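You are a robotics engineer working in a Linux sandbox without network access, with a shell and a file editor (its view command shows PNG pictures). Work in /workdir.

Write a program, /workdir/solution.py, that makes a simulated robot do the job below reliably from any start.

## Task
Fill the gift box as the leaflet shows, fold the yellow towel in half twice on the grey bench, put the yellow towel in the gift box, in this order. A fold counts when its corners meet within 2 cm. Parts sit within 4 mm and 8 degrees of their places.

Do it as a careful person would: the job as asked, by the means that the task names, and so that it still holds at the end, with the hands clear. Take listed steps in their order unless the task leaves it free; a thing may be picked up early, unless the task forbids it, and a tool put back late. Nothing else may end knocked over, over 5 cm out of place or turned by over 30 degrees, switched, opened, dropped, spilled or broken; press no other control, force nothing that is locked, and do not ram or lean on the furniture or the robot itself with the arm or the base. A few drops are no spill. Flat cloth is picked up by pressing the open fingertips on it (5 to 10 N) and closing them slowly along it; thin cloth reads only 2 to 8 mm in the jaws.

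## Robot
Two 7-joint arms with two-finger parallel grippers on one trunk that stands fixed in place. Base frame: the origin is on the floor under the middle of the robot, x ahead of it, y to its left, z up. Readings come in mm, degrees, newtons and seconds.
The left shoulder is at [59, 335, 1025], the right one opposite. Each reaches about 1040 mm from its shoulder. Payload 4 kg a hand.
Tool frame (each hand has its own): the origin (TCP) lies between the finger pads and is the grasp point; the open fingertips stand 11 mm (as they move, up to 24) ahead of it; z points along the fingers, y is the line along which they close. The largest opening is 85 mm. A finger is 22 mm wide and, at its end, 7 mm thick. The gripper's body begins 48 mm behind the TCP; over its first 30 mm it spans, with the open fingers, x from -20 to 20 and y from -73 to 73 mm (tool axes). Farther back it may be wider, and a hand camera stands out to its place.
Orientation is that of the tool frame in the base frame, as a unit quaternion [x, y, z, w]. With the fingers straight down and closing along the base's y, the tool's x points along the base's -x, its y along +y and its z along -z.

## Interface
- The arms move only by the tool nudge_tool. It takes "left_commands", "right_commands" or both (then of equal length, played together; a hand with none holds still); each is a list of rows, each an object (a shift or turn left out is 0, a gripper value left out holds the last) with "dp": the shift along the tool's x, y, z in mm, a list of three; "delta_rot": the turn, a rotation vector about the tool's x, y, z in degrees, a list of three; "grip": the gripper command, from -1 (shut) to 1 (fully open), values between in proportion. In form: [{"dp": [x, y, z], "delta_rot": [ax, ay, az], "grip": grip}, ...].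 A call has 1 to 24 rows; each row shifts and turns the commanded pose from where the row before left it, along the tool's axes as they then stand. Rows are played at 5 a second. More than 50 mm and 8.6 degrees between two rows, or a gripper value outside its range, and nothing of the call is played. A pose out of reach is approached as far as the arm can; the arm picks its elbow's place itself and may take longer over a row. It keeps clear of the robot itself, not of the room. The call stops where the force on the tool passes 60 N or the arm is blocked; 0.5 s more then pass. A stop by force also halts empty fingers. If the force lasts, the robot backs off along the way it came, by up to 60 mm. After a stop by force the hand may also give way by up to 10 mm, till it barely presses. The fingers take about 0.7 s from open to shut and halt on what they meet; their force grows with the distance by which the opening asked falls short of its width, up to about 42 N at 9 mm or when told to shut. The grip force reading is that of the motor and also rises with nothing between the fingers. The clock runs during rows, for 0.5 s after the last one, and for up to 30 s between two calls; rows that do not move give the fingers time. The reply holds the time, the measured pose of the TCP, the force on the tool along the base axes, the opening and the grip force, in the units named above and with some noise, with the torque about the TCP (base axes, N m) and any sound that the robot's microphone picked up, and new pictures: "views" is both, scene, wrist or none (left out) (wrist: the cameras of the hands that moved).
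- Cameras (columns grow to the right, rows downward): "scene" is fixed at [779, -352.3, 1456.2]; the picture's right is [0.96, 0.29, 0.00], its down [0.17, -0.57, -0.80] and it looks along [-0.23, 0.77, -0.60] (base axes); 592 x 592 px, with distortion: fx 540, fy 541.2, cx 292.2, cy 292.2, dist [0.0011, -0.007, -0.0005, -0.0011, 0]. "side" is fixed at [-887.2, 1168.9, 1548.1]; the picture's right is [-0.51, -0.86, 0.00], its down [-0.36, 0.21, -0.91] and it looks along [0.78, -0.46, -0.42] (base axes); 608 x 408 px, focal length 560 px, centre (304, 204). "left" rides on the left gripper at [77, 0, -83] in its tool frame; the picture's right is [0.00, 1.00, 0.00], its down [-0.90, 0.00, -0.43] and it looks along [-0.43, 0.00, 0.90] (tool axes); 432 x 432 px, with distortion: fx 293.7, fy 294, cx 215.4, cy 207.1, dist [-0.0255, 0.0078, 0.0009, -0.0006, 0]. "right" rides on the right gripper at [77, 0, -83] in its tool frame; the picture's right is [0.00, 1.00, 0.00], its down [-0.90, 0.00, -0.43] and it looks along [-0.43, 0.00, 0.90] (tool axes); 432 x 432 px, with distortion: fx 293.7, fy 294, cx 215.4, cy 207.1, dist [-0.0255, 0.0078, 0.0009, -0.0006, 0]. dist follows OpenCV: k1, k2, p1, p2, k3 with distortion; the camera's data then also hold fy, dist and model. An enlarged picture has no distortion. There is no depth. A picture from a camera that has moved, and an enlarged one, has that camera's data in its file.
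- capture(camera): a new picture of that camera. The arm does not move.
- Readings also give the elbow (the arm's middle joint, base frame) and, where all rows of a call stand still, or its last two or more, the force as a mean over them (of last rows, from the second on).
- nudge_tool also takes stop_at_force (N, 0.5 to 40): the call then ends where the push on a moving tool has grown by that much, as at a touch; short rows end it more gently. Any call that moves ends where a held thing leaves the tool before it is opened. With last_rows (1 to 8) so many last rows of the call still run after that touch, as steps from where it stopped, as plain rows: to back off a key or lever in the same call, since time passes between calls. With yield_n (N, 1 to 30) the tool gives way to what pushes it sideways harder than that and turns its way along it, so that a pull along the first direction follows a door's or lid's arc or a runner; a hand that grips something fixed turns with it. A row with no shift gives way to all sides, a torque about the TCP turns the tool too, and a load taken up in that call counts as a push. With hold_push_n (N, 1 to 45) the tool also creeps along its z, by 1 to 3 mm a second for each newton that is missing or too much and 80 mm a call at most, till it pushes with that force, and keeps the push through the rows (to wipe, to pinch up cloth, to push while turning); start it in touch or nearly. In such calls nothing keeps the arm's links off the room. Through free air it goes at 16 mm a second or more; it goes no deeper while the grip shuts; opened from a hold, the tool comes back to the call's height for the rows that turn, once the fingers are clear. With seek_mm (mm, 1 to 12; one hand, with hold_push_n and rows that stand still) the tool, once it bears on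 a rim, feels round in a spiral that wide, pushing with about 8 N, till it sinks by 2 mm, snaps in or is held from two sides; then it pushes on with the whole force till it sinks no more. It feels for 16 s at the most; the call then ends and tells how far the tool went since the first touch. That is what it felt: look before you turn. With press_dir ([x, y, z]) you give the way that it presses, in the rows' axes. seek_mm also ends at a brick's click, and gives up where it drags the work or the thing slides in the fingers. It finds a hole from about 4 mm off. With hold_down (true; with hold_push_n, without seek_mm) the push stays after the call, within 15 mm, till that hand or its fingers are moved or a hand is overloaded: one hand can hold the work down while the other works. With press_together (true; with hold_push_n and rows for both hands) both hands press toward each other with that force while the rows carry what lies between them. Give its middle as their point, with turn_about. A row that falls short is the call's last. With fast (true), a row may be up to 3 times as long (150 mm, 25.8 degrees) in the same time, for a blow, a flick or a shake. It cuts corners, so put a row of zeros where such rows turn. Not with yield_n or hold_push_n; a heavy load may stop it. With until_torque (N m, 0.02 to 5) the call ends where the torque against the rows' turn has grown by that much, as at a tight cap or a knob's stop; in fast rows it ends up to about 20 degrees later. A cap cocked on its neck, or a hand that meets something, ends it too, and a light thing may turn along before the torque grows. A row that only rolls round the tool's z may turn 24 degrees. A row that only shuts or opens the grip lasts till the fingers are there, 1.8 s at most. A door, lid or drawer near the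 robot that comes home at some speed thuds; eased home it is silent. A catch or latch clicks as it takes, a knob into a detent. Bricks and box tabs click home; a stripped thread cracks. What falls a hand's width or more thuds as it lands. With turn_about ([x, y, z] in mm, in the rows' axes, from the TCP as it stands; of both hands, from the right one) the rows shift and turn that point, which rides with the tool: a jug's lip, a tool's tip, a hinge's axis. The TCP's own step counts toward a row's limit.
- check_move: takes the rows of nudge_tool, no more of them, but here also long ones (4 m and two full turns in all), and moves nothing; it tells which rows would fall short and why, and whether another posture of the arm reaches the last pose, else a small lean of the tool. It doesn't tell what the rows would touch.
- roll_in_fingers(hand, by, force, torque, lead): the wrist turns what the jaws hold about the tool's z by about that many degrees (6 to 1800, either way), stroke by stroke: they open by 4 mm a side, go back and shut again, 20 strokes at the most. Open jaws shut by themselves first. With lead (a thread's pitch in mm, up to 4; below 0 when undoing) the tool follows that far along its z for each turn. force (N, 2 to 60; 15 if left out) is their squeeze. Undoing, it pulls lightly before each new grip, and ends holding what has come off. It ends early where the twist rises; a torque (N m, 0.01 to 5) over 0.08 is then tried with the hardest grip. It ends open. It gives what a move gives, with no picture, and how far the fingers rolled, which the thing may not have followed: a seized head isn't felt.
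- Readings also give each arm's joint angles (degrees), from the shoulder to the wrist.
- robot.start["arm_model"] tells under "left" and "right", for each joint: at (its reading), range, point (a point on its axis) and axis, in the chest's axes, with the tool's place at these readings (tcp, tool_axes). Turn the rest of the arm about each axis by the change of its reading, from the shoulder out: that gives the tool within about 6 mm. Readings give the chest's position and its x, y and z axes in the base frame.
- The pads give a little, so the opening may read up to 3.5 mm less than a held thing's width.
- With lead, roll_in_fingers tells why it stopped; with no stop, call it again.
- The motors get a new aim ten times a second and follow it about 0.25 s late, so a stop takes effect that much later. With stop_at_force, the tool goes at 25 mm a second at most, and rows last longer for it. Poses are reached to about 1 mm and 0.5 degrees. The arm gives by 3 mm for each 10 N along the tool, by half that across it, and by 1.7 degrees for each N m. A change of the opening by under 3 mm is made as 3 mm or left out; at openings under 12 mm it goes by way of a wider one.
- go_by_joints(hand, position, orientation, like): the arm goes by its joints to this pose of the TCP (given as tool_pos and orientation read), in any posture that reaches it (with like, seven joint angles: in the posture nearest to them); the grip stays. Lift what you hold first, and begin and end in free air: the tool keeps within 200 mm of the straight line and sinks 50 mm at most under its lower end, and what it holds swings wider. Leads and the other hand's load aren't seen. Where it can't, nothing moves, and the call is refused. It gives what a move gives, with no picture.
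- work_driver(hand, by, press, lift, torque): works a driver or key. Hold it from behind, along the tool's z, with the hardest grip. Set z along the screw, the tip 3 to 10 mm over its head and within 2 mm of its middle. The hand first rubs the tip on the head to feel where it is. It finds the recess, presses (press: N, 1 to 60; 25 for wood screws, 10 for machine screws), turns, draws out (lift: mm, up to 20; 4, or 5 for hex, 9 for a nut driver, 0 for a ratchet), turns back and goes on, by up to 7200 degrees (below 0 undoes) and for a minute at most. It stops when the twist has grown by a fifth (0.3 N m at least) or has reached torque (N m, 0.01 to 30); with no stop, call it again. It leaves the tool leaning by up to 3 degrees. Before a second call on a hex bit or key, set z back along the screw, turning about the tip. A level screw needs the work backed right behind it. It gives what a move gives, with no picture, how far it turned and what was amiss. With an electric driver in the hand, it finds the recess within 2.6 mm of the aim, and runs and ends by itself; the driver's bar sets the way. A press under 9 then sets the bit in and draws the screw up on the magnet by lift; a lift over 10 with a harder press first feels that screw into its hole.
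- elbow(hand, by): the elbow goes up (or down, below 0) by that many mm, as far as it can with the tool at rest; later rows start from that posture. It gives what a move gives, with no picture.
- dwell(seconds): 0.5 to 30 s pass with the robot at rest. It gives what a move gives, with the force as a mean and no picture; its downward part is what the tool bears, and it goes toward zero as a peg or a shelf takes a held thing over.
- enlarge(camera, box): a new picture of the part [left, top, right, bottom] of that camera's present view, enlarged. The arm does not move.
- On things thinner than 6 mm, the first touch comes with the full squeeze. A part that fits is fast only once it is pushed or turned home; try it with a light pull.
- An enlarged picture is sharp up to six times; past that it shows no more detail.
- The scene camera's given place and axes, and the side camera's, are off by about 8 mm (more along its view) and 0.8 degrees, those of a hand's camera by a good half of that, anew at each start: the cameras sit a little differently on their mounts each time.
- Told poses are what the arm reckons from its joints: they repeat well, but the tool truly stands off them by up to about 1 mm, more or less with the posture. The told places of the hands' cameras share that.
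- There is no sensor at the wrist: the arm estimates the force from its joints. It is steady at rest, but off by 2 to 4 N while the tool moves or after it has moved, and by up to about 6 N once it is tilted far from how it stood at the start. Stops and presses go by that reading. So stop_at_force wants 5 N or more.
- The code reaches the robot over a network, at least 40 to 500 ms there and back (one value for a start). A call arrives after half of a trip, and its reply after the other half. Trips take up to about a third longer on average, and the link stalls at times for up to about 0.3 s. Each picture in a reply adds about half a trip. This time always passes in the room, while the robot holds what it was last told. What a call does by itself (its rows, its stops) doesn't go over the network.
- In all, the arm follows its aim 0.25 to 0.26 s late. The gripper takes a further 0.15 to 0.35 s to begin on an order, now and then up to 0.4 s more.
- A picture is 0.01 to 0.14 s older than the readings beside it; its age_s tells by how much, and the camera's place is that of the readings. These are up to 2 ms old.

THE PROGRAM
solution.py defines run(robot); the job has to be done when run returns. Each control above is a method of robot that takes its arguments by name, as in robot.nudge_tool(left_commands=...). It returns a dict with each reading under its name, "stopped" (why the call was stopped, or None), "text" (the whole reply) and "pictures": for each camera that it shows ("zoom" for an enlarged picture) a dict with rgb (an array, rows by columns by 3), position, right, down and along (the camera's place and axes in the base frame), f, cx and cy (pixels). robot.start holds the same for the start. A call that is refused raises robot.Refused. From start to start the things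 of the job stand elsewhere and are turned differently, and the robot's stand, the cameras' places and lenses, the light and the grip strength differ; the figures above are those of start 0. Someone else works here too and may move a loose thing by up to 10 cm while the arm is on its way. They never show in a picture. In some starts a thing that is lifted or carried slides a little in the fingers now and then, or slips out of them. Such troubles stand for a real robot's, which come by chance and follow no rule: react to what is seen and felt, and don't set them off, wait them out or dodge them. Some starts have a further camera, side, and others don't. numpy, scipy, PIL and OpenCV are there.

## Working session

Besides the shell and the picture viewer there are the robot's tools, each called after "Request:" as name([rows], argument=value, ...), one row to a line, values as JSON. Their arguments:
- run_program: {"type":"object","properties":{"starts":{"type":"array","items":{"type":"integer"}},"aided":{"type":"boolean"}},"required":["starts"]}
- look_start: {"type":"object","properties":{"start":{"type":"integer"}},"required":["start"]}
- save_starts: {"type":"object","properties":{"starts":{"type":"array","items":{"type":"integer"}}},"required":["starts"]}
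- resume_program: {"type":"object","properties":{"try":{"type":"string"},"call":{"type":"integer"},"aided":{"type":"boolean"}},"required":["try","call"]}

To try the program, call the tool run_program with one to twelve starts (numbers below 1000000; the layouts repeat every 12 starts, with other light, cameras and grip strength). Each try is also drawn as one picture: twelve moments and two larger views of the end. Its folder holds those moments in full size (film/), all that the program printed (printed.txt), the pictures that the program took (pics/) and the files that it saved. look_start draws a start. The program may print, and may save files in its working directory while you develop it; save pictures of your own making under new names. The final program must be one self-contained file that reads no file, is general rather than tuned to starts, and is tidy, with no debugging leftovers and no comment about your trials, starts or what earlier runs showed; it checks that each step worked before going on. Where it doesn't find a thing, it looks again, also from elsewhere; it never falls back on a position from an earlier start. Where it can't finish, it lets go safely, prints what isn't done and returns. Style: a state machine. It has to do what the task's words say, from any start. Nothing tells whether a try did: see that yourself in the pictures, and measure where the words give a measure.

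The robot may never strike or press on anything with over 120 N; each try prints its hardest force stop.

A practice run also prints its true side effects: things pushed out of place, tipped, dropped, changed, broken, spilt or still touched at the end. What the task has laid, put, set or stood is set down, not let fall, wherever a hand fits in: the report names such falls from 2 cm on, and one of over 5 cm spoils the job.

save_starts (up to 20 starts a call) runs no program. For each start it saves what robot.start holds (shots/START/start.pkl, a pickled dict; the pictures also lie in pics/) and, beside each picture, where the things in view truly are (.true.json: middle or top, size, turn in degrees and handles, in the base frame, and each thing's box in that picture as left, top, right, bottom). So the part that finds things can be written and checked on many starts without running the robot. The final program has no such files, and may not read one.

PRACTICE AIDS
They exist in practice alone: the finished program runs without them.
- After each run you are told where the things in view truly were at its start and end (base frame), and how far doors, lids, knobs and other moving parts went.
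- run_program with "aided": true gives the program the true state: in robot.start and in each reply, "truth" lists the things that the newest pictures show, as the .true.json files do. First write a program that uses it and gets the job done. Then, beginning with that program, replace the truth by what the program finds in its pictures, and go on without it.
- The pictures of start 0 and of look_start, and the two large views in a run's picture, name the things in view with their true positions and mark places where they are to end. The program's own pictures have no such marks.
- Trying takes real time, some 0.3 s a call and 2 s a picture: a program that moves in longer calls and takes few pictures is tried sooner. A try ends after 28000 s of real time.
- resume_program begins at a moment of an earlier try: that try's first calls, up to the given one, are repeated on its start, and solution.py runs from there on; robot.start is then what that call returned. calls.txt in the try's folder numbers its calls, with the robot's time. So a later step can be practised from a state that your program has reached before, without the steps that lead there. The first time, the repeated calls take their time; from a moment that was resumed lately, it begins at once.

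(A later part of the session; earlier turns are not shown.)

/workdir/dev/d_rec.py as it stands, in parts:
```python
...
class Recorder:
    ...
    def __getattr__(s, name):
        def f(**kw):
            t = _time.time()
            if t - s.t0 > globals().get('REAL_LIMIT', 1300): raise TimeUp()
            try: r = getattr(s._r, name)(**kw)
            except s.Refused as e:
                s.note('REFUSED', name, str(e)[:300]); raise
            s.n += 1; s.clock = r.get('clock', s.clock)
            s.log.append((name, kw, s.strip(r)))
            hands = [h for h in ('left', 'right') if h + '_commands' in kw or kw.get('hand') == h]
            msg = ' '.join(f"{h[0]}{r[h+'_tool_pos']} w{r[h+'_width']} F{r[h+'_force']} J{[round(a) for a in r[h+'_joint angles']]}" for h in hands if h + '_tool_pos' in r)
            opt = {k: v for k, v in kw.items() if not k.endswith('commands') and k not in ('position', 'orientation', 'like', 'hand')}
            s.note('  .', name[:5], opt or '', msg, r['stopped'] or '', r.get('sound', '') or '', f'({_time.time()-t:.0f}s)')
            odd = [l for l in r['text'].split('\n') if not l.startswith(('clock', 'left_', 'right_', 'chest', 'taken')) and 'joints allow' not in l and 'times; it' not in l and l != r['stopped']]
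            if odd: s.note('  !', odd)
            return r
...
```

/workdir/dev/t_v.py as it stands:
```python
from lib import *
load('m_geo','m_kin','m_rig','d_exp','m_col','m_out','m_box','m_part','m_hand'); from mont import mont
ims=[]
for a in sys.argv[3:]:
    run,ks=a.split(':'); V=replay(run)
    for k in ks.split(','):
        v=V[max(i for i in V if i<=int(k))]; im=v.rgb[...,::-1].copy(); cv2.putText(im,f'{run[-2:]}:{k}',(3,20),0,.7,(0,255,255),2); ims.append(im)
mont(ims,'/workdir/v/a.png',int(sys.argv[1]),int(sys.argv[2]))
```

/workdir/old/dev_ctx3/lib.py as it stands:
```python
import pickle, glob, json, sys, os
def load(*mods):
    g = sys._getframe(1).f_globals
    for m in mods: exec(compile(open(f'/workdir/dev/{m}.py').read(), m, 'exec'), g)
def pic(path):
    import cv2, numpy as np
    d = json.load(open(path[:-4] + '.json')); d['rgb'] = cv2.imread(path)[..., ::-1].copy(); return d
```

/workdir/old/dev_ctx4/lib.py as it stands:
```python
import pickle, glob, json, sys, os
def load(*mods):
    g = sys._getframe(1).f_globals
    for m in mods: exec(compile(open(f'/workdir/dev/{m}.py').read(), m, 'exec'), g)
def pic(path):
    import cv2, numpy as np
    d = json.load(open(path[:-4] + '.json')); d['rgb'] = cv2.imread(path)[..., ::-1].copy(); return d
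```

```bash
cd /workdir/dev; for s in 26 32 33; do echo == $s; grep -v '  \. ' ../runs/036_start$s/log.txt | sed -n '/LANE/,$p' | grep -v 'SITS\|FINDBOX\|INSPECT\|BOX ' | sed 's/\.0\b//g; s/, /,/g' | cut -c1-190; done
```

```text
== 26
[283 398.8] LANE -10 [-238.8,175.9]
[283 398.8] STATE look_at_towel
[286 405] NEAR None [[-16,95,4],[-21,206,2],[-66,307,13],[-23,159,72]]
[286 405] STATE take_ends
[286 405] TIPS (-10,331 f0.5 d445 c2[-57,-24,9]) (-130,172 f2 d395 c1[109,34,-2]) (-69,313 f2.3 d457 c2[3,-6,9]) (12,99 f3.6 d257 c0[-28,-4,0]) (-14,95 f16.9 d270 c0[-1,1,0])
[290 412.5] PINCH left w 2.9 [-22,302,17] lean 0.6 c2[-45,17,3] True
[298 426.4] TIPS (-85,31 f0.5 d296 c0[-1,2,-1])
[302 434.5] PINCH right w 6.4 [-76,56,1] lean 23 c0[1,-12,4] True
[302 434.5] STATE spread
[306 447.3] TAUT 320.4 452.1 None 2.9 4.5 [[130,46,441],[-198,92,257],[-280,94,448],[-48,77,281]]
[312 458.6] TIPS (-161,153 f0.4 d332 c1[1,2,-1]) (-8,134 f0.5 d202 c3[1,2,-1])
[316 466.7] PINCH left w 3.8 [5,164,2] lean 15 c3[7,-6,3] True
[316 466.7] STATE spread
[319 474.6] TAUT 190 224.7 stopped 3.5 3.8 [[125,48,441],[139,51,93],[-107,164,73],[-98,68,442]]
[324 485.9] STATE look_at_towel
[327 489.1] NEAR [[-140.2,33.1,4],[139.7,38.9,4]] [[129,147,11],[139,43,3],[-139,34,3],[-135,147,9]]
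[327 489.1] STATE fold_once
[333 504] PINCH left w 4.8 [-125,47,4] lean 2.5 c2[-12,-1,1] True
[333 504] PINCH right w 3.8 [125,57,2] lean 9.8 c1[12,-1,1] True
[333 504] TOOK [-140.2,33.1,4] [139.7,38.9,4] [[129,138,11],[137,56,3],[-137,46,5],[-134,128,9]]
[338 514.7] CORNER left [([-146.7,56.9],2.5,[146,132],'c3[0,2,-1]')]
[338 514.7] HEM [[-146.7,56.9],[133.3,53.8]] [[129,51,3],[127,273,179],[-146,271,183],[-147,59,3]]
[340 517.6] CORNER left [([-146.2,52.6],1.4,[106,112],'c3[-1,6,-1]')]
[340 517.6] HEM [[-146.2,52.6],[133.8,51.7]] [[129,51,3],[128,170,99],[-146,186,101],[-147,59,3]]
[342 519.5] CORNER left [([-146.5,53.5],1.6,[110,70],'c3[-1,5,-1]')]
[343 519.5] CORNER right [([129.8,51.2],0.1,[82,62],'c0[-1,0,-1]')]
[343 519.5] HEM [[-148.3,53.5],[131.7,51.2]] [[129,51,3],[125,121,55],[-149,136,57],[-147,59,3]]
[345 521.1] CORNER left [([-146.3,53.9],1,[102,40],'c3[-1,5,-1]')]
[346 521.1] CORNER right [([128.9,50.9],0.1,[30,114],'c0[0,1,-1]')]
[346 521.1] HEM [[-148.7,54],[131.3,50.9]] [[129,51,3],[121,92,32],[-153,107,34],[-147,59,3]]
[347 522.6] LOW [-142,89,22] [109,75,23] [[129,51,3],[121,73,22],[-153,90,24],[-146,58,3]]
[349 525.1] GAP1 worst 10 [[129,51,3],[120,48,8],[-154,63,8],[-147,57,3]]
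[349 525.1] STATE check_once
[352 530.4] OBLONG [-155.7,55.7,0] -1.6 [283.1,210.1] [289.9,213.7] 0.963
[367 553.9] STATE fold_twice
[367 553.9] EDGES [-159.4,54.9,0] [128.3,45.4,0] [135.8,257.7,0] [[129,51,3],[120,48,8],[-154,63,8],[-147,57,3]]
[373 568] PINCH left w 8 [102,235,4] lean 7.2 c0[-5,-178,0] True
[373 568] PINCH right w 6.7 [94,66,4] lean 21.5 c0[3,-8,0] True
[373 568] TOOK [[97,58,4],[98,54,28],[-151,63,8],[-144,59,3]]
[374 571.8] LOW [-104,241,32] [-109,65,27] [[-105,58,26],[-100,54,50],[-159,63,8],[-151,59,3]]
[376 575.7] GAP2 worst 16 [[-148,60,28],[-164,60,18],[-163,62,7],[-156,59,3]]
[376 575.7] STATE check_twice
[382 587.2] OBLONG [-166.2,58.1,0] -2.9 [143.4,211.2] [148.5,214.7] 0.946
[388 595.7] STATE put_towel_in
[392 605.1] PINCH left w 9.9 [-100,102,8] lean 20.8 c3[-35,-25,-4] False
[393 609.3] LIFTED 9 -13 [[-136,239,369],[-139,194,340],[-139,194,328],[-115,185,324]]
[395 613.9] OVER 7.6 [[252,309,225],[258,266,194],[259,266,179],[283,257,187]]
[402 621.4] GAP3 worst 45 [[231,97,18],[218,100,13],[221,102,7],[262,112,7]] [[-44,-96,14],[-57,-94,9],[-55,-92,3],[-16,-78,3]]
[402 621.4] STATE check_towel
[405 625.4] INSIDE True [91.1,118]
[405 625.4] OBLONG [-58.9,-96.5,0] -1.3 [143.3,213.4] [147.8,219.4] 0.912
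[411 635.7] STATE check_parts
[414 639.3] real 1605.2
== 32
[336 545.1] LANE 0.2 [-295.9,200.2]
[336 545.1] STATE look_at_towel
[339 552.6] NEAR None [[-35,152,3],[-45,258,2],[-103,359,19],[-33,203,63]]
[339 552.6] STATE take_ends
[339 552.6] TIPS (-148,239 f2.5 d457 c1[103,19,-2]) (-7,160 f3.9 d312 c0[-29,-8,-1])
[343 563.7] PINCH left w 2.3 [-128,228,5] lean 0.2 c3[47,-19,64] True
[347 574.2] TIPS (-63,18 f0.7 d283 c0[54,34,13]) (46,33 f3.4 d208 c0[-55,19,13])
[351 583.4] PINCH right w 4.6 [-49,41,6] lean 18.9 c0[35,10,1] True
[351 583.4] STATE spread
[355 596.6] TAUT 196.3 321.6 stopped 2.3 4.2 [[97,69,378],[92,43,296],[-1,68,201],[-170,111,382]]
[362 609.8] TIPS (72,156 f0 d209 c2[1,1,-1]) (173,170 f7.3 d183 c1[6,24,24])
[363 612.7]   ! ['left hand out of reach,approached as far as the arm can: row 8 (row 8: the arm would meet the other arm; short by 24 mm and 6 degrees)']
[367 619]   ! ['stops so far: 1']
[367 619] TROUBLE spread a move was cut short (stopped in row 3 (right hand): the arm was blocked (hand on the other arm); the commanded pose is now the measured one)
[367 619] STATE free_hands
[368 620.7]   ! ['stops so far: 1']
[369 622.4]   ! ['stops so far: 1']
[370 624.9]   ! ['stops so far: 1']
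[371 627.9]   ! ['stops so far: 1']
[372 629.5]   ! ['stops so far: 1']
[373 631.2]   ! ['stops so far: 1']
[373 631.2] STATE look_at_towel
[374 633.2]   ! ['stops so far: 1']
[375 636]   ! ['stops so far: 1']
[376 636] NEAR None [[194,148,3],[130,167,31],[40,148,3],[-2,274,3]]
[376 636] STATE take_ends
[376 636] TIPS (-19,123 f0.7 d296 c2[60,25,-1]) (-6,277 f0.9 d402 c3[4,-3,-1])
[377 641.1]   ! ['stops so far: 1']
[378 642.5]   ! ['stops so far: 1']
[379 643.7]   ! ['stops so far: 1']
[380 645.8]   ! ['stops so far: 1']
[381 654.9]   ! ['stops so far: 1']
[381 654.9] PINCH left w 8.7 [-10,138,5] lean 0.7 c2[49,10,-2] True
[382 656.3]   ! ['stops so far: 1']
[383 658.9]   ! ['stops so far: 1']
[384 663.8]   ! ['stops so far: 1']
[385 663.8] TIPS (-3,34 f0.2 d241 c3[-2,1,-1])
[386 666.5]   ! ['stops so far: 1']
[387 667.8]   ! ['stops so far: 1']
[388 670]   ! ['stops so far: 1']
[389 674.3]   ! ['stops so far: 1']
[389 674.3] PINCH right w 4.2 [-0,55,2] lean 18.2 c3[-1,-14,1] True
[389 674.3] STATE spread
[390 675.5]   ! ['stops so far: 1']
[391 679]   ! ['stops so far: 1']
[392 683.6]   ! ['stops so far: 1']
[393 688.2]   ! ['stops so far: 1']
[394 690.7]   ! ['stops so far: 1']
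[394 690.7] TAUT 190 386.5 stopped 8.4 4.2 [[-69,62,350],[-196,21,315],[-127,78,177],[134,45,436]]
[395 691.6]   ! ['stops so far: 1']
[396 696.4]   ! ['stops so far: 1']
[397 698]   ! ['stops so far: 1']
[398 700]   ! ['stops so far: 1']
[399 701.8]   ! ['stops so far: 1']
[400 704]   ! ['stops so far: 1']
[401 704] TIPS (-116,65 f0.2 d350 c2[0,1,-1])
[402 706.7]   ! ['stops so far: 1']
[403 709.2]   ! ['stops so far: 1']
[404 710.9]   ! ['stops so far: 1']
[404 710.9] STATE look_at_towel
[405 712.9]   ! ['stops so far: 1']
[406 713.8]   ! ['stops so far: 1']
[407 713.8] NEAR None [[21,177,8],[-95,194,8],[-115,66,3],[43,291,26]]
[407 713.8] STATE take_ends
[407 713.8] TIPS (-116,65 f0 d341 c2[1,1,-1]) (154,312 f0.8 d394 c3[-111,-21,22]) (-198,220 f1.7 d481 c1[103,-26,4]) (131,188 f2.5 d284 c0[-109,-10,4])
[408 716.3]   ! ['stops so far: 1']
[409 717.5]   ! ['stops so far: 1']
[410 719.6]   ! ['stops so far: 1']
[411 724.2]   ! ['stops so far: 1']
[411 724.2] PINCH left w 4.2 [-110,81,3] lean 0.5 c2[-3,-11,17] True
[412 725.5]   ! ['stops so far: 1']
[413 728.3]   ! ['stops so far: 1']
[414 733.2]   ! ['stops so far: 1']
[416 735]   ! ['stops so far: 1']
[418 736.9]   ! ['stops so far: 1']
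[419 736.9] TIPS (65,14 f0.1 d188 c0[-1,0,0])
[420 739.6]   ! ['stops so far: 1']
[421 740.8]   ! ['stops so far: 1']
[422 743.1]   ! ['stops so far: 1']
[423 747.3]   ! ['stops so far: 1']
[423 747.3] PINCH right w 4.6 [61,33,1] lean 11.4 c0[4,-14,17] True
[423 747.3] STATE spread
[424 749.2]   ! ['stops so far: 1']
[425 752.8]   ! ['stops so far: 1']
[426 758.4]   ! ['stops so far: 1']
[426 758.4] TAUT 343.9 457.3 None 4.2 4.6 [[147,42,451],[-175,89,232],[-320,54,457],[25,72,238]]
[427 763.7]   ! ['stops so far: 1']
[428 765.5]   ! ['stops so far: 1']
[429 767.3]   ! ['stops so far: 1']
[430 768.8]   ! ['stops so far: 1']
[431 771.1]   ! ['stops so far: 1']
[432 771.1] TIPS (-145,89 f0.3 d345 c1[1,2,-1]) (48,85 f0.8 d199 c3[-1,2,-1])
[433 774]   ! ['stops so far: 1']
[434 775.2]   ! ['stops so far: 1']
[435 777.4]   ! ['stops so far: 1']
[436 780.1]   ! ['stops so far: 1']
[436 780.1] PINCH left w 3.4 [55,111,2] lean 14.9 c3[5,-6,2] True
[436 780.1] STATE spread
[437 782.1]   ! ['stops so far: 1']
[438 787]   ! ['stops so far: 1']
[439 790.6]   ! ['stops so far: 1']
[439 790.6] TAUT 190 239.7 stopped 3.4 4.6 [[142,42,451],[170,114,95],[-90,59,59],[-98,69,440]]
[440 791.6]   ! ['stops so far: 1']
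[441 796.4]   ! ['stops so far: 1']
[442 800.5]   ! ['stops so far: 1']
[443 802.1]   ! ['stops so far: 1']
[444 803.8]   ! ['stops so far: 1']
[444 803.8] STATE look_at_towel
[445 805.5]   ! ['stops so far: 1']
[446 807.7]   ! ['stops so far: 1']
[447 807.7] NEAR [[-105.4,39.6,4],[171.7,65.8,4]] [[116,155,8],[170,69,3],[-106,44,3],[-132,153,3]]
[447 807.7] STATE slide_forward
[448 810.3]   ! ['stops so far: 1']
[449 811.4]   ! ['stops so far: 1']
[450 813.9]   ! ['stops so far: 1']
[451 815.9]   ! ['stops so far: 1']
[452 817.1]   ! ['stops so far: 1']
[452 817.1] STATE look_at_towel
[453 819]   ! ['stops so far: 1']
[454 819] NEAR [[-140.7,18.3,4],[135,6.8,4]] [[93,101,8],[134,10,3],[-141,25,3],[-151,136,3]]
[454 819] STATE fold_once
[455 822.9]   ! ['stops so far: 1']
[456 825.2]   ! ['stops so far: 1']
[457 826.5]   ! ['stops so far: 1']
[458 828.6]   ! ['stops so far: 1']
[459 830.7]   ! ['stops so far: 1']
[460 836.9]   ! ['stops so far: 1']
[460 836.9] PINCH left w 4.6 [-126,33,3] lean 2.5 c2[-13,0,2] True
[460 836.9] PINCH right w 4.6 [121,22,4] lean 4.1 c1[11,-2,2] True
[460 836.9] TOOK [-140.7,18.3,4] [135,6.8,4] [[94,88,8],[132,20,6],[-139,32,5],[-153,115,3]]
[461 839.1]   ! ['stops so far: 1']
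[462 842.2]   ! ['stops so far: 1']
[463 847.1]   ! ['stops so far: 1']
[464 848.6]   ! ['stops so far: 1']
[465 848.6] CORNER left [([-131.1,41.6],1.5,[144,148],'c3[-5,4,-1]')]
[465 848.6] HEM [[-131.1,41.6],[148.9,42.5]] [[140,44,3],[135,267,180],[-137,272,183],[-136,46,3]]
[466 852.3]   ! ['stops so far: 1']
[467 852.3] CORNER left [([-135,40.1],1.3,[122,102],'c3[-1,6,-1]')]
[467 852.3] HEM [[-135,40.1],[145,39.5]] [[140,44,3],[139,154,102],[-133,169,102],[-136,46,3]]
[468 855.1]   ! ['stops so far: 1']
[469 855.1] CORNER left [([-135,41.3],1,[110,46],'c3[-1,5,-1]')]
[470 855.1] CORNER right [([143.3,44.8],0.1,[82,104],'c0[-3,0,-1]')]
[470 855.1] HEM [[-135.8,41.3],[144.1,44.8]] [[140,44,3],[134,107,60],[-138,123,57],[-136,46,3]]
[471 857.4]   ! ['stops so far: 1']
[472 857.4] CORNER left [([-134.5,42.4],1.3,[106,40],'c3[-1,3,-1]')]
[473 857.4] CORNER right [([143.8,45.2],1.4,[44,120],'c0[-4,-1,-1]')]
[473 857.4] HEM [[-135.3,42.4],[144.6,45.2]] [[140,44,3],[131,83,36],[-141,95,34],[-136,46,3]]
[474 859.5]   ! ['stops so far: 1']
[474 859.5] LOW [-128,78,22] [120,69,24] [[140,44,3],[131,66,28],[-141,78,25],[-136,46,3]]
[475 861.6]   ! ['stops so far: 1']
[476 863]   ! ['stops so far: 1']
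[476 863] GAP1 worst 11 [[140,44,3],[129,41,8],[-141,54,9],[-136,46,3]]
[476 863] STATE check_once
[477 865.4]   ! ['stops so far: 1']
[478 868.6]   ! ['stops so far: 1']
[479 868.6] OBLONG [-141.6,45.5,0] -0.9 [281.8,209.9] [290.5,212.7] 0.962
[480 873.3]   ! ['stops so far: 1']
[483 878.4]   ! ['stops so far: 1']
[486 881]   ! ['stops so far: 1']
[487 884.7]   ! ['stops so far: 1']
[488 888.4]   ! ['stops so far: 1']
[491 893.4]   ! ['stops so far: 1']
[494 896.4]   ! ['stops so far: 1']
[494 896.4] STATE fold_twice
[494 896.4] EDGES [-145.1,43.5,0] [140.8,39,0] [147.7,250.6,0] [[140,44,3],[129,41,8],[-141,54,9],[-136,46,3]]
[495 899.1]   ! ['stops so far: 1']
[496 901.3]   ! ['stops so far: 1']
[497 902.5]   ! ['stops so far: 1']
[498 904.5]   ! ['stops so far: 1']
[499 906.6]   ! ['stops so far: 1']
[500 909.4]   ! ['stops so far: 1']
[500 909.4] PINCH left w 8 [114,228,5] lean 6.9 c0[-6,-178,-2] True
[500 909.4] PINCH right w 8 [106,58,5] lean 21.5 c0[2,-9,-2] True
[500 909.4] TOOK [[108,49,3],[109,46,28],[-138,56,8],[-133,47,3]]
[501 913.5]   ! ['stops so far: 1']
[501 913.5] LOW [-98,229,31] [-95,55,27] [[-94,46,24],[-89,43,49],[-150,57,9],[-144,47,3]]
[502 915.7]   ! ['stops so far: 1']
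[503 917.1]   ! ['stops so far: 1']
[503 917.1] GAP2 worst 21 [[-134,46,29],[-146,44,18],[-153,56,9],[-147,47,3]]
[503 917.1] STATE check_twice
[504 920]   ! ['stops so far: 1']
[505 923.2]   ! ['stops so far: 1']
[506 924.5]   ! ['stops so far: 1']
[508 929.4]   ! ['stops so far: 1']
[509 929.4] OBLONG [-151.9,43.3,0] -1.9 [142,211.1] [144.5,215.2] 0.962
[510 934.2]   ! ['stops so far: 1']
[513 939.2]   ! ['stops so far: 1']
[515 939.2] STATE put_towel_in
[516 943.3]   ! ['stops so far: 1']
[517 944.5]   ! ['stops so far: 1']
[518 946.7]   ! ['stops so far: 1']
[519 949.5]   ! ['stops so far: 1']
[519 949.5] PINCH left w 10.3 [-88,86,8] lean 20.7 c3[-43,-28,-5] False
[520 954.3]   ! ['stops so far: 1']
[520 954.3] LIFTED 9.5 -13.1 [[-128,215,372],[-141,206,369],[-147,190,345],[-124,177,328]]
[521 957.3]   ! ['stops so far: 1']
[522 959.5]   ! ['stops so far: 1']
[522 959.5] OVER 22.6 [[352,306,212],[344,295,198],[353,291,175],[377,285,167]]
[525 962.7]   ! ['stops so far: 1']
[527 965]   ! ['stops so far: 1']
[528 967.1]   ! ['stops so far: 1']
[529 968.5]   ! ['stops so far: 1']
[529 968.5] GAP3 worst 24 [[342,103,26],[330,107,19],[329,123,11],[339,124,7]] [[-54,-102,22],[-65,-98,15],[-67,-83,7],[-56,-82,3]]
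[529 968.5] STATE check_towel
[530 971.6]   ! ['stops so far: 1']
[531 972.9]   ! ['stops so far: 1']
[532 972.9] INSIDE False [104.4,123]
[532 972.9] OBLONG [-69.6,-101.2,0] -8.6 [146.3,215.4] [148.9,223.8] 0.941
[533 978.9]   ! ['stops so far: 1']
[536 984.2]   ! ['stops so far: 1']
[538 984.2] STATE check_parts
[539 987.9]   ! ['stops so far: 1']
[540 989.1]   ! ['stops so far: 1']
[541 989.1] real 2595.3
== 33
[310 543.3] LANE 6.1 [-143.9,184.1]
[310 543.3] STATE look_at_towel
[313 550.1] NEAR None [[100,105,3],[112,211,3],[54,321,3],[44,66,3]]
[313 550.1] STATE take_ends
[313 550.1] TIPS (44,62 f1.2 d226 c3[-1,3,-1]) (134,101 f3.5 d215 c0[-34,4,-1]) (54,320 f6.3 d420 c2[1,1,-1])
[317 563.3] PINCH left w 4.2 [44,79,3] lean 0.2 c3[0,-17,4] True
[325 577.7] TIPS (-77,81 f2.9 d321 c2[2,-3,1]) (-52,71 f4.5 d297 c2[-23,7,1])
[329 599.3] PINCH right w 6.8 [-58,94,3] lean 28.5 c2[-3,-2,6] True
[329 599.3] STATE spread
[333 611.8] TAUT 287.8 386.6 stopped 3.4 5.3 [[-110,83,266],[145,78,196],[136,58,445],[-256,51,443]]
[340 625.3] TIPS 
[343 631.1] STATE look_at_towel
[346 634.3] NEAR None [[-49,237,3],[173,83,3],[157,215,8],[-159,259,54]]
[346 634.3] STATE take_ends
[346 634.3] TIPS 
[350 650.1] PINCH left w 5.3 [7,218,4] lean 0.4 c0[-49,17,-1] True
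[356 662.1] TIPS (19,83 f3 d253 c0[-1,2,-1]) (54,104 f6.3 d245 c1[-5,-2,-1])
[360 679.4] PINCH right w 3.4 [12,106,2] lean 25.9 c0[7,-14,-1] True
[360 679.4] STATE spread
[363 687.6] TAUT 190 214.5 stopped 5.3 2.7 [[-44,30,209],[150,70,413],[51,56,256],[-118,90,248]]
[370 701.3] TIPS (-93,181 f2.3 d322 c3[9,70,-1]) (-17,156 f0.2 d271 c0[0,2,-1])
[374 711.6] PINCH left w 5.3 [-20,176,2] lean 15.2 c0[9,-9,2] True
[374 711.6] STATE spread
[378 726.1] TAUT 234.2 374.7 stopped 4.9 2.7 [[-232,66,439],[168,77,433],[155,75,179],[-252,71,203]]
[385 741] TIPS 
[388 746.5] STATE look_at_towel
[391 750.3] NEAR None [[-165,269,32],[98,308,13],[194,87,3],[-216,114,24]]
[391 750.3] STATE take_ends
[391 750.3] TIPS (100,309 f1.4 d399 c1[-1,-1,9])
[395 761] PINCH left w 4.9 [107,279,6] lean 0.3 c1[1,2,-1] True
[403 776.1] TIPS (72,4 f2.8 d186 c3[-26,-23,-1])
[407 787.1] PINCH right w 6.1 [42,2,4] lean 7.5 c3[0,-16,-1] True
[407 787.1] STATE spread
[410 797.8] TAUT 368 454.8 None 4.9 5.7 [[26,38,307],[-306,68,439],[-169,59,227],[146,65,426]]
[416 812.2] TIPS (71,111 f0.2 d170 c0[0,2,-1])
[420 822.5] PINCH left w 5.3 [80,140,3] lean 14.8 c0[9,-9,1] True
[420 822.5] STATE spread
[423 831.6] TAUT 190 204.1 stopped 4.6 5.7 [[-60,66,438],[-55,66,68],[143,-31,104],[142,66,426]]
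[428 845.5] STATE look_at_towel
[431 849.4] NEAR [[-102.6,54.8,4],[176.2,57.6,4]] [[-105,145,7],[-100,63,12],[174,60,5],[104,110,12]]
[431 849.4] STATE slide_forward
[436 859.2] STATE look_at_towel
[438 861] NEAR [[-136.2,41.3,4],[138.3,4.7,4]] [[-125,133,7],[-132,50,12],[137,9,5],[74,66,13]]
[438 861] STATE fold_once
[444 883.3] PINCH left w 3.4 [-121,54,3] lean 2.7 c1[0,-1,20] True
[444 883.3] PINCH right w 6.1 [126,24,2] lean 4.9 c2[12,-4,4] True
[444 883.3] TOOK [-136.2,41.3,4] [138.3,4.7,4] [[-129,114,7],[-121,54,23],[138,20,6],[74,59,13]]
[449 895.2] CORNER left [([-121.7,48.9],0.6,[140,144],'c0[-1,4,-1]')]
[449 895.2] HEM [[-121.7,48.9],[158,60.1]] [[-123,53,3],[-119,278,200],[143,268,181],[155,63,3]]
[451 898.6] CORNER left [([-122.6,49.2],0.4,[120,108],'c0[0,4,-1]')]
[451 898.6] HEM [[-122.6,49.2],[157.2,60.2]] [[-123,53,3],[-116,177,122],[146,173,103],[155,63,3]]
[453 901] CORNER left [([-123.3,49.4],0.4,[110,76],'c0[0,3,-1]')]
[454 901] CORNER right [([157,62.8],0.1,[80,76],'c3[-2,1,-1]')]
[454 901] HEM [[-123,49.4],[156.7,62.7]] [[-123,53,3],[-117,134,76],[145,129,59],[155,63,3]]
[456 903.7] CORNER left [([-123.3,49.5],0.6,[106,42],'c0[1,3,-1]')]
[457 903.7] CORNER right [([155.7,63.4],0.7,[36,124],'c3[-1,0,-1]')]
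[457 903.7] HEM [[-123.6,49.5],[156,63.4]] [[-122,52,3],[-118,103,53],[144,100,36],[155,63,3]]
[458 907] LOW [-118,85,22] [130,86,23] [[-122,52,3],[-118,86,43],[142,83,27],[155,63,3]]
[460 910.2] GAP1 worst 15 [[-122,52,3],[-128,61,16],[141,57,9],[155,63,3]]
[460 910.2] STATE check_once
[463 916] OBLONG [-129.2,50.2,0] 1.8 [282.8,210.8] [291.6,215] 0.953
[477 945.1] STATE fold_twice
[477 945.1] EDGES [-132.8,49.8,0] [154.7,56.1,0] [151.9,269.2,0] [[-122,52,3],[-128,61,16],[141,57,9],[155,63,3]]
[483 960.5] PINCH left w 7.6 [119,246,5] lean 7 c3[4,-177,-1] True
[483 960.5] PINCH right w 7.2 [120,74,3] lean 21.6 c3[2,-5,1] True
[483 960.5] TOOK [[-119,53,3],[-124,61,16],[120,60,20],[122,69,4]]
[484 964.6] LOW [-90,239,31] [-84,63,28] [[-127,52,3],[-132,61,17],[-80,49,44],[-82,57,27]]
[486 968.6] GAP2 worst 14 [[-131,52,3],[-138,59,11],[-132,49,17],[-124,56,29]]
[486 968.6] STATE check_twice
[492 982.9] OBLONG [-137.2,49.5,0] 1 [143.8,210.1] [145.8,215] 0.959
[498 994.3] STATE put_towel_in
[504 1009.7] PINCH left w 10.3 [-73,96,10] lean 17.1 c0[-46,-19,-1] False
[505 1014.2] LIFTED 9.5 -6 [[-117,197,329],[-124,187,341],[-132,202,366],[-122,230,371]]
[507 1019.6] OVER 21.4 [[344,324,174],[328,314,179],[320,330,211],[337,341,225]]
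[514 1029.7] GAP3 worst 21 [[247,188,7],[237,179,12],[232,173,18],[238,170,30]] [[-58,-75,3],[-62,-87,8],[-64,-95,14],[-56,-95,26]]
[514 1029.7] STATE check_towel
[517 1035.1] INSIDE True [90.3,111.2]
[517 1035.1] OBLONG [-68.4,-96.1,0] -4.5 [142.9,211.4] [144.7,215.5] 0.954
[523 1047.1] STATE check_parts
[526 1052.1] real 2794.8
```

```bash
cd /workdir/dev; sed -i "s/'joints allow' not in l and/'joints allow' not in l and 'stops so far' not in l and/" d_rec.py
cat > lo <<'E'
#!/bin/bash
# lo RUNDIR from to [width] [drop-pattern]: notes of one try between two call numbers
awk -v a=$2 -v b=$3 '{n=substr($1,2)+0} n>=a && n<=b' /workdir/runs/$1/log.txt | grep -v '  \. \|stops so far\|STATE' | grep -v "${5:-zzzz}" | sed 's/\.0\b//g; s/, /,/g' | cut -c1-${4:-170}
E
chmod +x lo; ./lo 036_start24 38 200 150 'SEEBOX\|HOLD\|HELD'; echo; ./lo 036_start28 324 560 170 'SITS\|FINDBOX'
```

```text
[79 94] green [1.47,1.01,1,1,1.36,1.46]
[79 94] PART green 147.4 [-276.9,150.8,32] [-0,0,100] err[-0.5,1.1,0] tilt 0/0
[79 94] orange [1.47,1.05,1.48]
[79 94] PART orange 148.4 [-267.3,252.6,40] [-0,0,100] err[-0,0.4,0] tilt 0/0
[79 94] pink [1.6,1.58,1.59,0.91,1.61]
[79 94] PART pink 161.1 [-176,248.7,30] [0,0,100] err[0.1,-0.1,0] tilt 0/0
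[79 94] purple [1.55,1.54,0.72,0.95]
[79 94] PART purple 155.4 [-326.8,13.1,15] [-22.9,-97.3,0] err[-2.2,0.6,0] tilt 90/90
[79 94] blue [1.37,0.82,1.38]
[79 94] PART blue 137.8 [-260.4,68.1,44] [0,0,100] err[-0.9,0.4,0] tilt 0/0
[79 94] red [1.34,1.36,1.34,-0.17,1.04]
[79 94] PART red 136.3 [-167.4,328.3,9.5] [100,-0.8,-0] err[0.1,0.3,0.5] tilt 90/90
[79 94] teal [1.39,0.55,0.78,1.38]
[79 94] PART teal 138.9 [-323.9,223.2,44] [0,0,100] err[-0,0.6,0] tilt 0/0
[79 94] black [0.49,0.52,-1.05,0.29,-0.59]
[79 94] black [1.27,0.75,1.26]
[79 94] PART black 126.6 [-174.3,96.9,35] [-0,-0,100] err[-1,-0.5,0] tilt 0/0
[79 94] BOARD 38684.1 [0.09,0.02]
[83 116.8] TAKE green cost 2.2 tilt 0 down 20 open 65 edges 0.57 [1.1,-0.7,0] err[0.6,0.4,0] tilt 0/0
[86 120.3] TROUBLE take the sticker roll is not where it was
[103 145.8] green [1.47,0.96,0.99,1.01,1.36,1.48]
[103 145.8] PART green 147.8 [-280,198.3,32] [-0,0,100] err[-0,1.1,0] tilt 0/0
[103 145.8] BOARD 38530.5 [0.08,0.02]
[107 158.7] TAKE green cost 2.2 tilt 0 down 20 open 65 edges 0.55 [0.6,-0.7,0] err[0.6,0.4,0] tilt 0/0
[112 166.4] GRIP 42.4 for 43 17.2 [0.1,1.5,-0.3] [-0.1,-0.5,0]
[122 181.9] IN (0,0) stopped in row 1 [0.9,0.2,0.2] [0,0.4,0.6]
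[126 186.3] SITS green [0.74,0.6] 0.18 [-0.3,0.2,-2.6] 1.1
[130 192.9] TAKE orange cost 1 tilt 0 down 32 open 64 edges 0.42 [0.1,-0.8,0] err[0,-0.5,0] tilt 0/0
[135 201.7] GRIP 41.2 for 42 17.6 [3,1.6,-0.4] [-0.2,-0.1,-0]
[145 218.1] IN (0,0) stopped in row 1 [0.4,-0.7,0.1] [-1.7,0.6,1.3]
[149 222.2] SITS orange [0.61,0.44] 0.36 [-0.1,-0.4,-2.5] 1.6
[153 227.6] TAKE pink cost 0.6 tilt 0 down 32 open 42 edges 0.58 [0.4,0.4,0] err[0.5,0.3,0] tilt 0/0
[156 231.1] TROUBLE take the bead box is not where it was
[173 256.4] pink [1.58,1.61,1.58,1.6]
[173 256.4] PART pink 161 [-175.9,248.7,30] [0,0,100] err[0.2,-0,0] tilt 0/0
[173 256.4] BOARD 49086.3 [0.07,0.02]
[177 264.4] TAKE pink cost 0.6 tilt 0 down 32 open 42 edges 0.61 [0.7,0.2,0] err[1,0.2,0] tilt 0/0
[180 267.8] TROUBLE take the bead box is not where it was
[197 292.8] pink [1.59,1.57,1.59,1.59]
[197 292.8] PART pink 159.4 [-175.9,248.6,30] [0,0,100] err[0.2,-0.1,0] tilt 0/0
[197 292.8] BOARD 49138.9 [0.08,0.02]

[324 442.1] BOARD 50189.7 [0.08,0.03]
[324 442.1] LANE -61.1 [-237.6,103.9]
[328 450.4] NEAR None [[32,63,3],[27,173,3],[-25,273,10],[25,119,71]]
[328 450.4] TIPS (45,294 f0.9 d382 c2[-70,-21,6]) (-22,279 f1.2 d386 c2[-3,-6,6]) (78,97 f6.3 d210 c0[-46,-33,-1]) (59,67 f6.7 d193 c0[-28,-4,-1]) (78,200 f14.7 d293 c1[-
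[332 458.9] PINCH left w 2.9 [31,266,18] lean 0.4 c2[-57,21,0] True
[340 472.3] TIPS (-127,54 f0.1 d297 c0[-1,1,-1])
[344 480.2] PINCH right w 4.4 [-115,80,2] lean 30.4 c0[3,-9,2] True
[348 492.8] TAUT 295.4 452.8 None 2.9 3.9 [[81,51,442],[-99,88,427],[-311,78,462],[-96,80,269]]
[354 504.7] TIPS (-68,128 f0.4 d211 c3[-1,0,-1])
[358 513.5] PINCH left w 3.9 [-54,158,3] lean 14.8 c3[5,-6,0] True
[361 523] TAUT 190 225.6 stopped 3.6 3.9 [[76,51,440],[74,147,69],[-182,119,71],[-146,69,439]]
[369 540.5] NEAR [[-194.5,33.4,4],[83.4,41.2,4]] [[78,150,20],[83,45,3],[-196,35,3],[-187,148,11]]
[375 556.1] PINCH left w 9.9 [-181,49,4] lean 2.4 c2[-14,-4,1] True
[375 556.1] PINCH right w 11.7 [68,57,3] lean 12.3 c1[14,-2,0] True
[375 556.1] TOOK [-194.5,33.4,4] [83.4,41.2,4] [[78,151,20],[82,54,3],[-194,45,5],[-186,131,9]]
[380 567.4] CORNER left []
[384 576.3] CORNER left []
[384 576.3] TROUBLE fold_once the towel's lower half does not lie flat
[392 594.6] NEAR None [[42,98,19],[-7,-1,3],[-209,-43,-22],[-216,49,9]]
[392 594.6] TIPS (-7,-1 f0.2 d190 c1[0,1,-1]) (29,250 f1.3 d346 c0[13,-152,15]) (47,99 f8.6 d218 c0[-5,-1,15]) (-222,27 f15.2 d370 c3[6,22,5])
[396 605.3] PINCH left w 3.6 [-13,14,3] lean 0.1 c1[3,-10,13] True
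[404 617.2] TIPS (-50,-0 f0.6 d220 c3[1,0,-1])
[408 625.3] PINCH right w 4.4 [-32,23,2] lean 15.4 c3[3,-11,7] True
[411 635.8] TAUT 346.2 455.8 None 3.6 3.9 [[4,54,335],[-380,56,452],[-237,35,230],[83,49,439]]
[417 649.2] TIPS (-208,60 f0.2 d360 c2[0,-1,2]) (38,142 f0.5 d130 c0[-3,2,1])
[423 659] NEAR None [[33,138,3],[-305,254,46],[-208,59,6],[96,206,19]]
[423 659] TIPS (35,138 f0 d251 c0[-2,1,-1]) (-209,60 f0.1 d367 c2[1,-1,2])
[427 669.1] PINCH left w 3.9 [29,153,2] lean 0.1 c0[5,-14,14] True
[435 681.9] TIPS (-73,38 f0.2 d249 c2[0,1,-1])
[439 690.3] PINCH right w 8.8 [-55,63,1] lean 23.2 c2[3,-11,2] True
[443 703.5] TAUT 309.6 457.2 None 3.9 5.2 [[-383,54,453],[-45,83,233],[86,51,439],[-130,29,400]]
[449 716.9] TIPS (-29,88 f0.2 d207 c1[0,1,0])
[453 726] PINCH left w 3.9 [-18,118,2] lean 15.2 c1[8,-8,4] True
[456 734] TAUT 190 222.7 stopped 3.6 5.2 [[-148,155,63],[-144,63,440],[82,50,440],[112,102,85]]
[464 750.1] NEAR [[-172,30.5,4],[104.2,67.6,4]] [[-173,32,4],[-184,150,23],[80,148,11],[100,71,9]]
[471 760] NEAR None [[-203,8,4],[-197,126,22],[61,91,11],[70,11,8]]
[471 760] TIPS (72,11 f0.3 d161 c3[-2,1,4]) (-201,260 f1.6 d465 c1[4,-135,18]) (81,261 f1.6 d347 c2[-20,-170,7])
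[475 769.9] PINCH left w 3.9 [62,23,3] lean 0.3 c3[9,-11,12] True
[483 781.9] TIPS (-28,-5 f0 d204 c1[1,0,-1])
[487 790.9] PINCH right w 3.9 [-12,17,3] lean 13.2 c1[3,-11,3] True
[490 800.1] TAUT 354.3 457 None 3.6 3.9 [[-238,54,227],[86,50,438],[-7,67,304],[-382,51,451]]
[496 812.6] TIPS (-209,64 f0.5 d360 c0[1,-1,-1]) (24,120 f0.2 d154 c2[-1,1,-1])
[502 820.9] NEAR None [[-208,63,3],[97,209,5],[21,119,3],[-322,295,34]]
[506 831.2] PINCH left w 8.1 [-127,213,7] lean 0.4 c2[122,-102,-4] True
[512 841.3] TIPS (0,123 f0.6 d252 c1[-1,2,0])
[516 866] PINCH right w 3.9 [2,145,0] lean 34.3 c1[3,-8,4] True
[519 875.7] TAUT 190 273.9 stopped 7.5 4.4 [[-221,9,288],[81,50,444],[-105,30,342],[-200,76,221]]
[526 890.6] TIPS (-182,170 f1.2 d340 c0[18,7,-1]) (51,119 f0.2 d219 c2[-7,4,22])
[532 898.6] NEAR None [[-165,177,3],[-13,230,19],[39,116,3],[-173,209,6]]
[532 898.6] TIPS (40,115 f0.1 d232 c2[-1,1,-1]) (-183,170 f1.1 d396 c0[18,6,-1]) (-185,322 f1.3 d500 c3[12,-113,2]) (-206,231 f3.4 d449 c3[33,-22,2])
[536 908.4] PINCH left w 3.9 [40,131,3] lean 0.3 c2[0,-16,15] True
[544 921.1] TIPS (-36,39 f0.1 d224 c0[-1,2,-1])
[548 929.6] PINCH right w 4.4 [-25,61,3] lean 21.7 c0[2,-11,1] True
[552 942.2] TAUT 313.3 452.1 None 3.9 4.4 [[82,51,438],[-132,134,401],[-380,53,455],[-45,75,231]]
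[556 953.4] real 2907.3
```

```bash
cd /workdir/dev; ./lo 036_start29 41 540 160 'SEEBOX\|^.*\] [a-z]* \[[0-9.,-]*\]$\|BOARD\|FINDBOX' | awk 'NR<=75'; python3 t_v.py 4 430 036_start24:156 036_start28:327,380,384,471 036_start29:44,47,57
```

```text
[84 122.1] green [1.48,1.07,1.04,1.06,1.37,1.51]
[84 122.1] PART green 150.8 [-335.7,181.8,32] [-0,0,100] err[-0.5,0.3,0] tilt 0/0
[84 122.1] orange [1.29,1.29,1.14,1.14,1.13]
[84 122.1] PART orange 129.2 [-373,336.5,19.9] [-99.9,3.4,3.6] err[-0.4,0.1,-0.1] tilt 87.9/88
[84 122.1] pink [1.46,1.47,1.47,1.14,1.49]
[84 122.1] PART pink 148.6 [-273.3,318.8,39] [-0,-0,100] err[-0.4,0,0] tilt 0/0
[84 122.1] purple [1.58,1,0.96,0.94,1.6]
[84 122.1] PART purple 160.1 [-171.4,72.6,25] [0,0,100] err[-1,0.7,0] tilt 0/0
[84 122.1] blue [1.36,1.37,0.81,1.35]
[84 122.1] PART blue 137.3 [-319.3,97.3,44] [0,-0,100] err[-0.4,-0.1,0] tilt 0/0
[84 122.1] red [1.35,0.71,0.69,0.79,0.81,1.32]
[84 122.1] PART red 134.6 [-217.5,77.5,44] [-0,0,100] err[-0.5,-0.1,0] tilt 0/0
[84 122.1] teal [1.32,0.77,1.34]
[84 122.1] PART teal 134.4 [-259.8,148.4,44] [-0,0,100] err[-0.3,0,0] tilt 0/0
[84 122.1] black [1.18,0.57,0.57,0.69,1.16]
[84 122.1] black [-2.26,-0.59,-0.55,-2.12,-0.39]
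[84 122.1] black [-0.13,-0.15,-0.22]
[89 152.4] TAKE green cost 3.8 tilt 30 down 20 open 65 edges 0.56 [0.4,-1,0] err[-0.1,-0.7,0] tilt 0/0
[94 161.2] GRIP 42.7 for 43 18.2 [-1.4,-0.7,3.4] [-0.2,0.6,-0.5]
[99 169.5] HOLD 0.76 0.88 [-0.1,0.3,0] [-0.6,0.3,0.5] 0.3
[99 169.5] HELD prior err[0.8,0.5,0.1] tilt 0.3/0 fit err[0.9,0.2,-0] tilt 0.3/0
[104 180.2] IN (0,0) stopped in row 1 [-0.6,-0.1,1.1] [-1.7,-1.1,2.9]
[108 185] SITS green [0.06,0] 0.30 [0.1,0.1,-1.5] 1.6
[112 193.2] TAKE orange cost 3.5 tilt 60 down 32 open 64 edges 0.49 [-0.4,0.6,0] err[-0.8,0.7,-0.1] tilt 87.9/88
[117 203.3] GRIP 41.3 for 42 18.1 [0.1,-1.2,1.7] [0.4,0.3,-0.5]
[122 211.9] HOLD 0.30 0.45 [0,-0.2,0.1] [-0.7,0.2,-0.7] 2.8
[122 211.9] HELD prior err[0.8,-0.7,1.5] tilt 0.4/1 fit err[0.9,-1.6,1.3] tilt 2.7/1
[127 221.4] IN (0,0) stopped in row 5 [-1,-0.2,21.3] [-0.3,-0.4,1.6]
[131 224] HOLD 0.35 0.45 [0.3,0.1,0.4] [0.9,-0.2,1.3] 2
[131 224] HELD prior err[0.4,-1.2,0.1] tilt 0.2/3 fit err[0.3,0.4,0.4] tilt 1.9/3
[133 229.8] IN (0,0) stopped in row 6 [-1.2,0.1,16.1] [0.1,1.3,2]
[136 235.2] IN (1.5,0) stopped in row 7 [0.5,-0,16.7] [-0.6,3.6,2.2]
[139 239.7] IN (-1.5,0) stopped in row 7 [-0.9,-1.5,17.3] [-1.7,-0.3,3.4]
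[142 243.8] IN (0,1.4) stopped in row 5 [-1.8,0.7,20.3] [-3.3,1.4,3.3]
[145 248.6] IN (0,-1.4) stopped in row 7 [1.2,-1.4,19.1] [-0.3,0.1,2.9]
[148 253.1] IN (3,0) stopped in row 6 [-0.3,1.9,19.1] [-1.3,1.6,2.6]
[151 257.4] IN (-3,0) stopped in row 5 [-0.7,-2.7,18.4] [-3.5,0,1.9]
[154 262.2] IN (1.8,1.5) stopped in row 7 [-0.7,1.1,18.7] [-2.1,0.9,3]
[157 266.7] IN (-1.8,-1.5) stopped in row 7 [0.4,-2.6,17.4] [-1.2,0.6,2.9]
[160 271.3] IN (1.8,-1.5) stopped in row 6 [1,1.6,18.3] [-4,0.4,2.4]
[163 276.3] IN (-1.8,1.5) stopped in row 8 [-2.4,-2.5,16.6] [-1.6,2.8,4.8]
[166 280.6] IN (4.5,0) stopped in row 6 [0.5,3.3,18.7] [-1.1,0,2.9]
[169 285.2] IN (-4.5,0) stopped in row 7 [-1.2,-5.2,15.9] [-2.1,0.9,3.4]
[171 288.2] TROUBLE put_in the souvenir cup does not go into its pocket
[174 292.9] BOX [376,208.1,-0.8] -171.2
[178 299.2] HOLD 0.12 0.16 [-0,0,0] [-0.6,0,0.6] 0.7
[178 299.2] HELD prior err[0.7,8.2,-2.4] tilt 0.2/18 fit err[0.7,8.2,-2.4] tilt 0.2/18
[183 309.1] IN (0,0) stopped in row 7 [-1.2,-0.6,17.2] [-1.6,2.1,1.7]
[187 312.6] HOLD 0.08 0.15 [-0.1,0,-0.2] [-0.4,0,-1] 1
[187 312.6] HELD prior err[1.2,9.3,-2.4] tilt 0.3/20 fit err[1.2,9.3,-2.4] tilt 0.3/20
[189 317.9] IN (0,0) stopped in row 7 [-1,-0.4,17.3] [-0.2,2.6,1.9]
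[192 322.6] IN (1.5,0) stopped in row 8 [-0.2,0.4,17.2] [-0.9,2.8,2.5]
[195 327.6] IN (-1.5,0) stopped in row 8 [-1.2,-2.3,16.4] [0.5,-0.2,2.3]
[198 332.5] IN (0,1.4) stopped in row 7 [-1.4,-1,16.8] [-1.7,0.7,2.8]
[201 337.2] IN (0,-1.4) stopped in row 8 [1,-1.3,16.6] [-1.3,0.8,3.3]
[204 341.7] IN (3,0) stopped in row 6 [0.3,1.7,18.5] [-0.9,-0.1,4.9]
[207 346.6] IN (-3,0) stopped in row 7 [-0.6,-4.3,14.9] [-0.1,2.7,3.2]
[210 351.3] IN (1.8,1.5) stopped in row 6 [-1.1,1.2,17.9] [-1.4,0.3,2.9]
[213 355.9] IN (-1.8,-1.5) stopped in row 7 [0.9,-2.9,16] [-1.9,2.1,2.5]
[216 361] IN (1.8,-1.5) stopped in row 8 [1.2,-0.3,17.4] [-0.8,1,2]
[219 365.9] IN (-1.8,1.5) stopped in row 7 [-1.7,-3,16] [0.8,1.8,2.5]
[222 370.3] IN (4.5,0) stopped in row 6 [1.3,3.2,18.9] [-1.1,0.1,3.4]
[225 375.1] IN (-4.5,0) stopped in row 8 [-1.5,-5.3,14.6] [-2.1,2.5,3]
[227 379.7] TROUBLE aim_again the souvenir cup does not go into its pocket
[231 384.3] HOLD 0.04 0.15 [-0.1,0,-0] [-4.9,-0,2.7] 0.2
[231 384.3] HELD prior err[-4,14.1,-5.5] tilt 0.3/33 fit err[-4,14.1,-5.5] tilt 0.3/33
[233 390.9] ASIDE stopped in row 1 [-0.2,0.5,-1.7] [0,0.7,1]
[239 405.7] TAKE orange cost 2.6 tilt -45 down 32 open 64 edges 0.01 [2,-1.8,0] err[5.2,-10.1,11] tilt 0/88
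[239 405.7] TROUBLE take the souvenir cup is not where it was
[261 437.3] orange [1.12,1.13,1.29,1.32,1.27]
[261 437.3] PART orange 131.9 [-44.5,298.7,19.9] [-28.3,95.8,3.9] err[-1.4,0.5,-0.1] tilt 87.7/88
[261 437.3] black [1.19,0.54,0.54,0.71,1.19]
[261 437.3] black [-2.21,0.05,-0.51,-0.6,-0.22]
[266 461.5] TAKE orange cost 4 tilt -60 down 32 open 64 edges 0.41 [0.4,0.2,0] err[-1,0.7,-0.1] tilt 87.7/88
[271 470.8] GRIP 41.3 for 42 18.5 [-1.6,0.4,2.9] [-0.2,0.3,-0.3]
```

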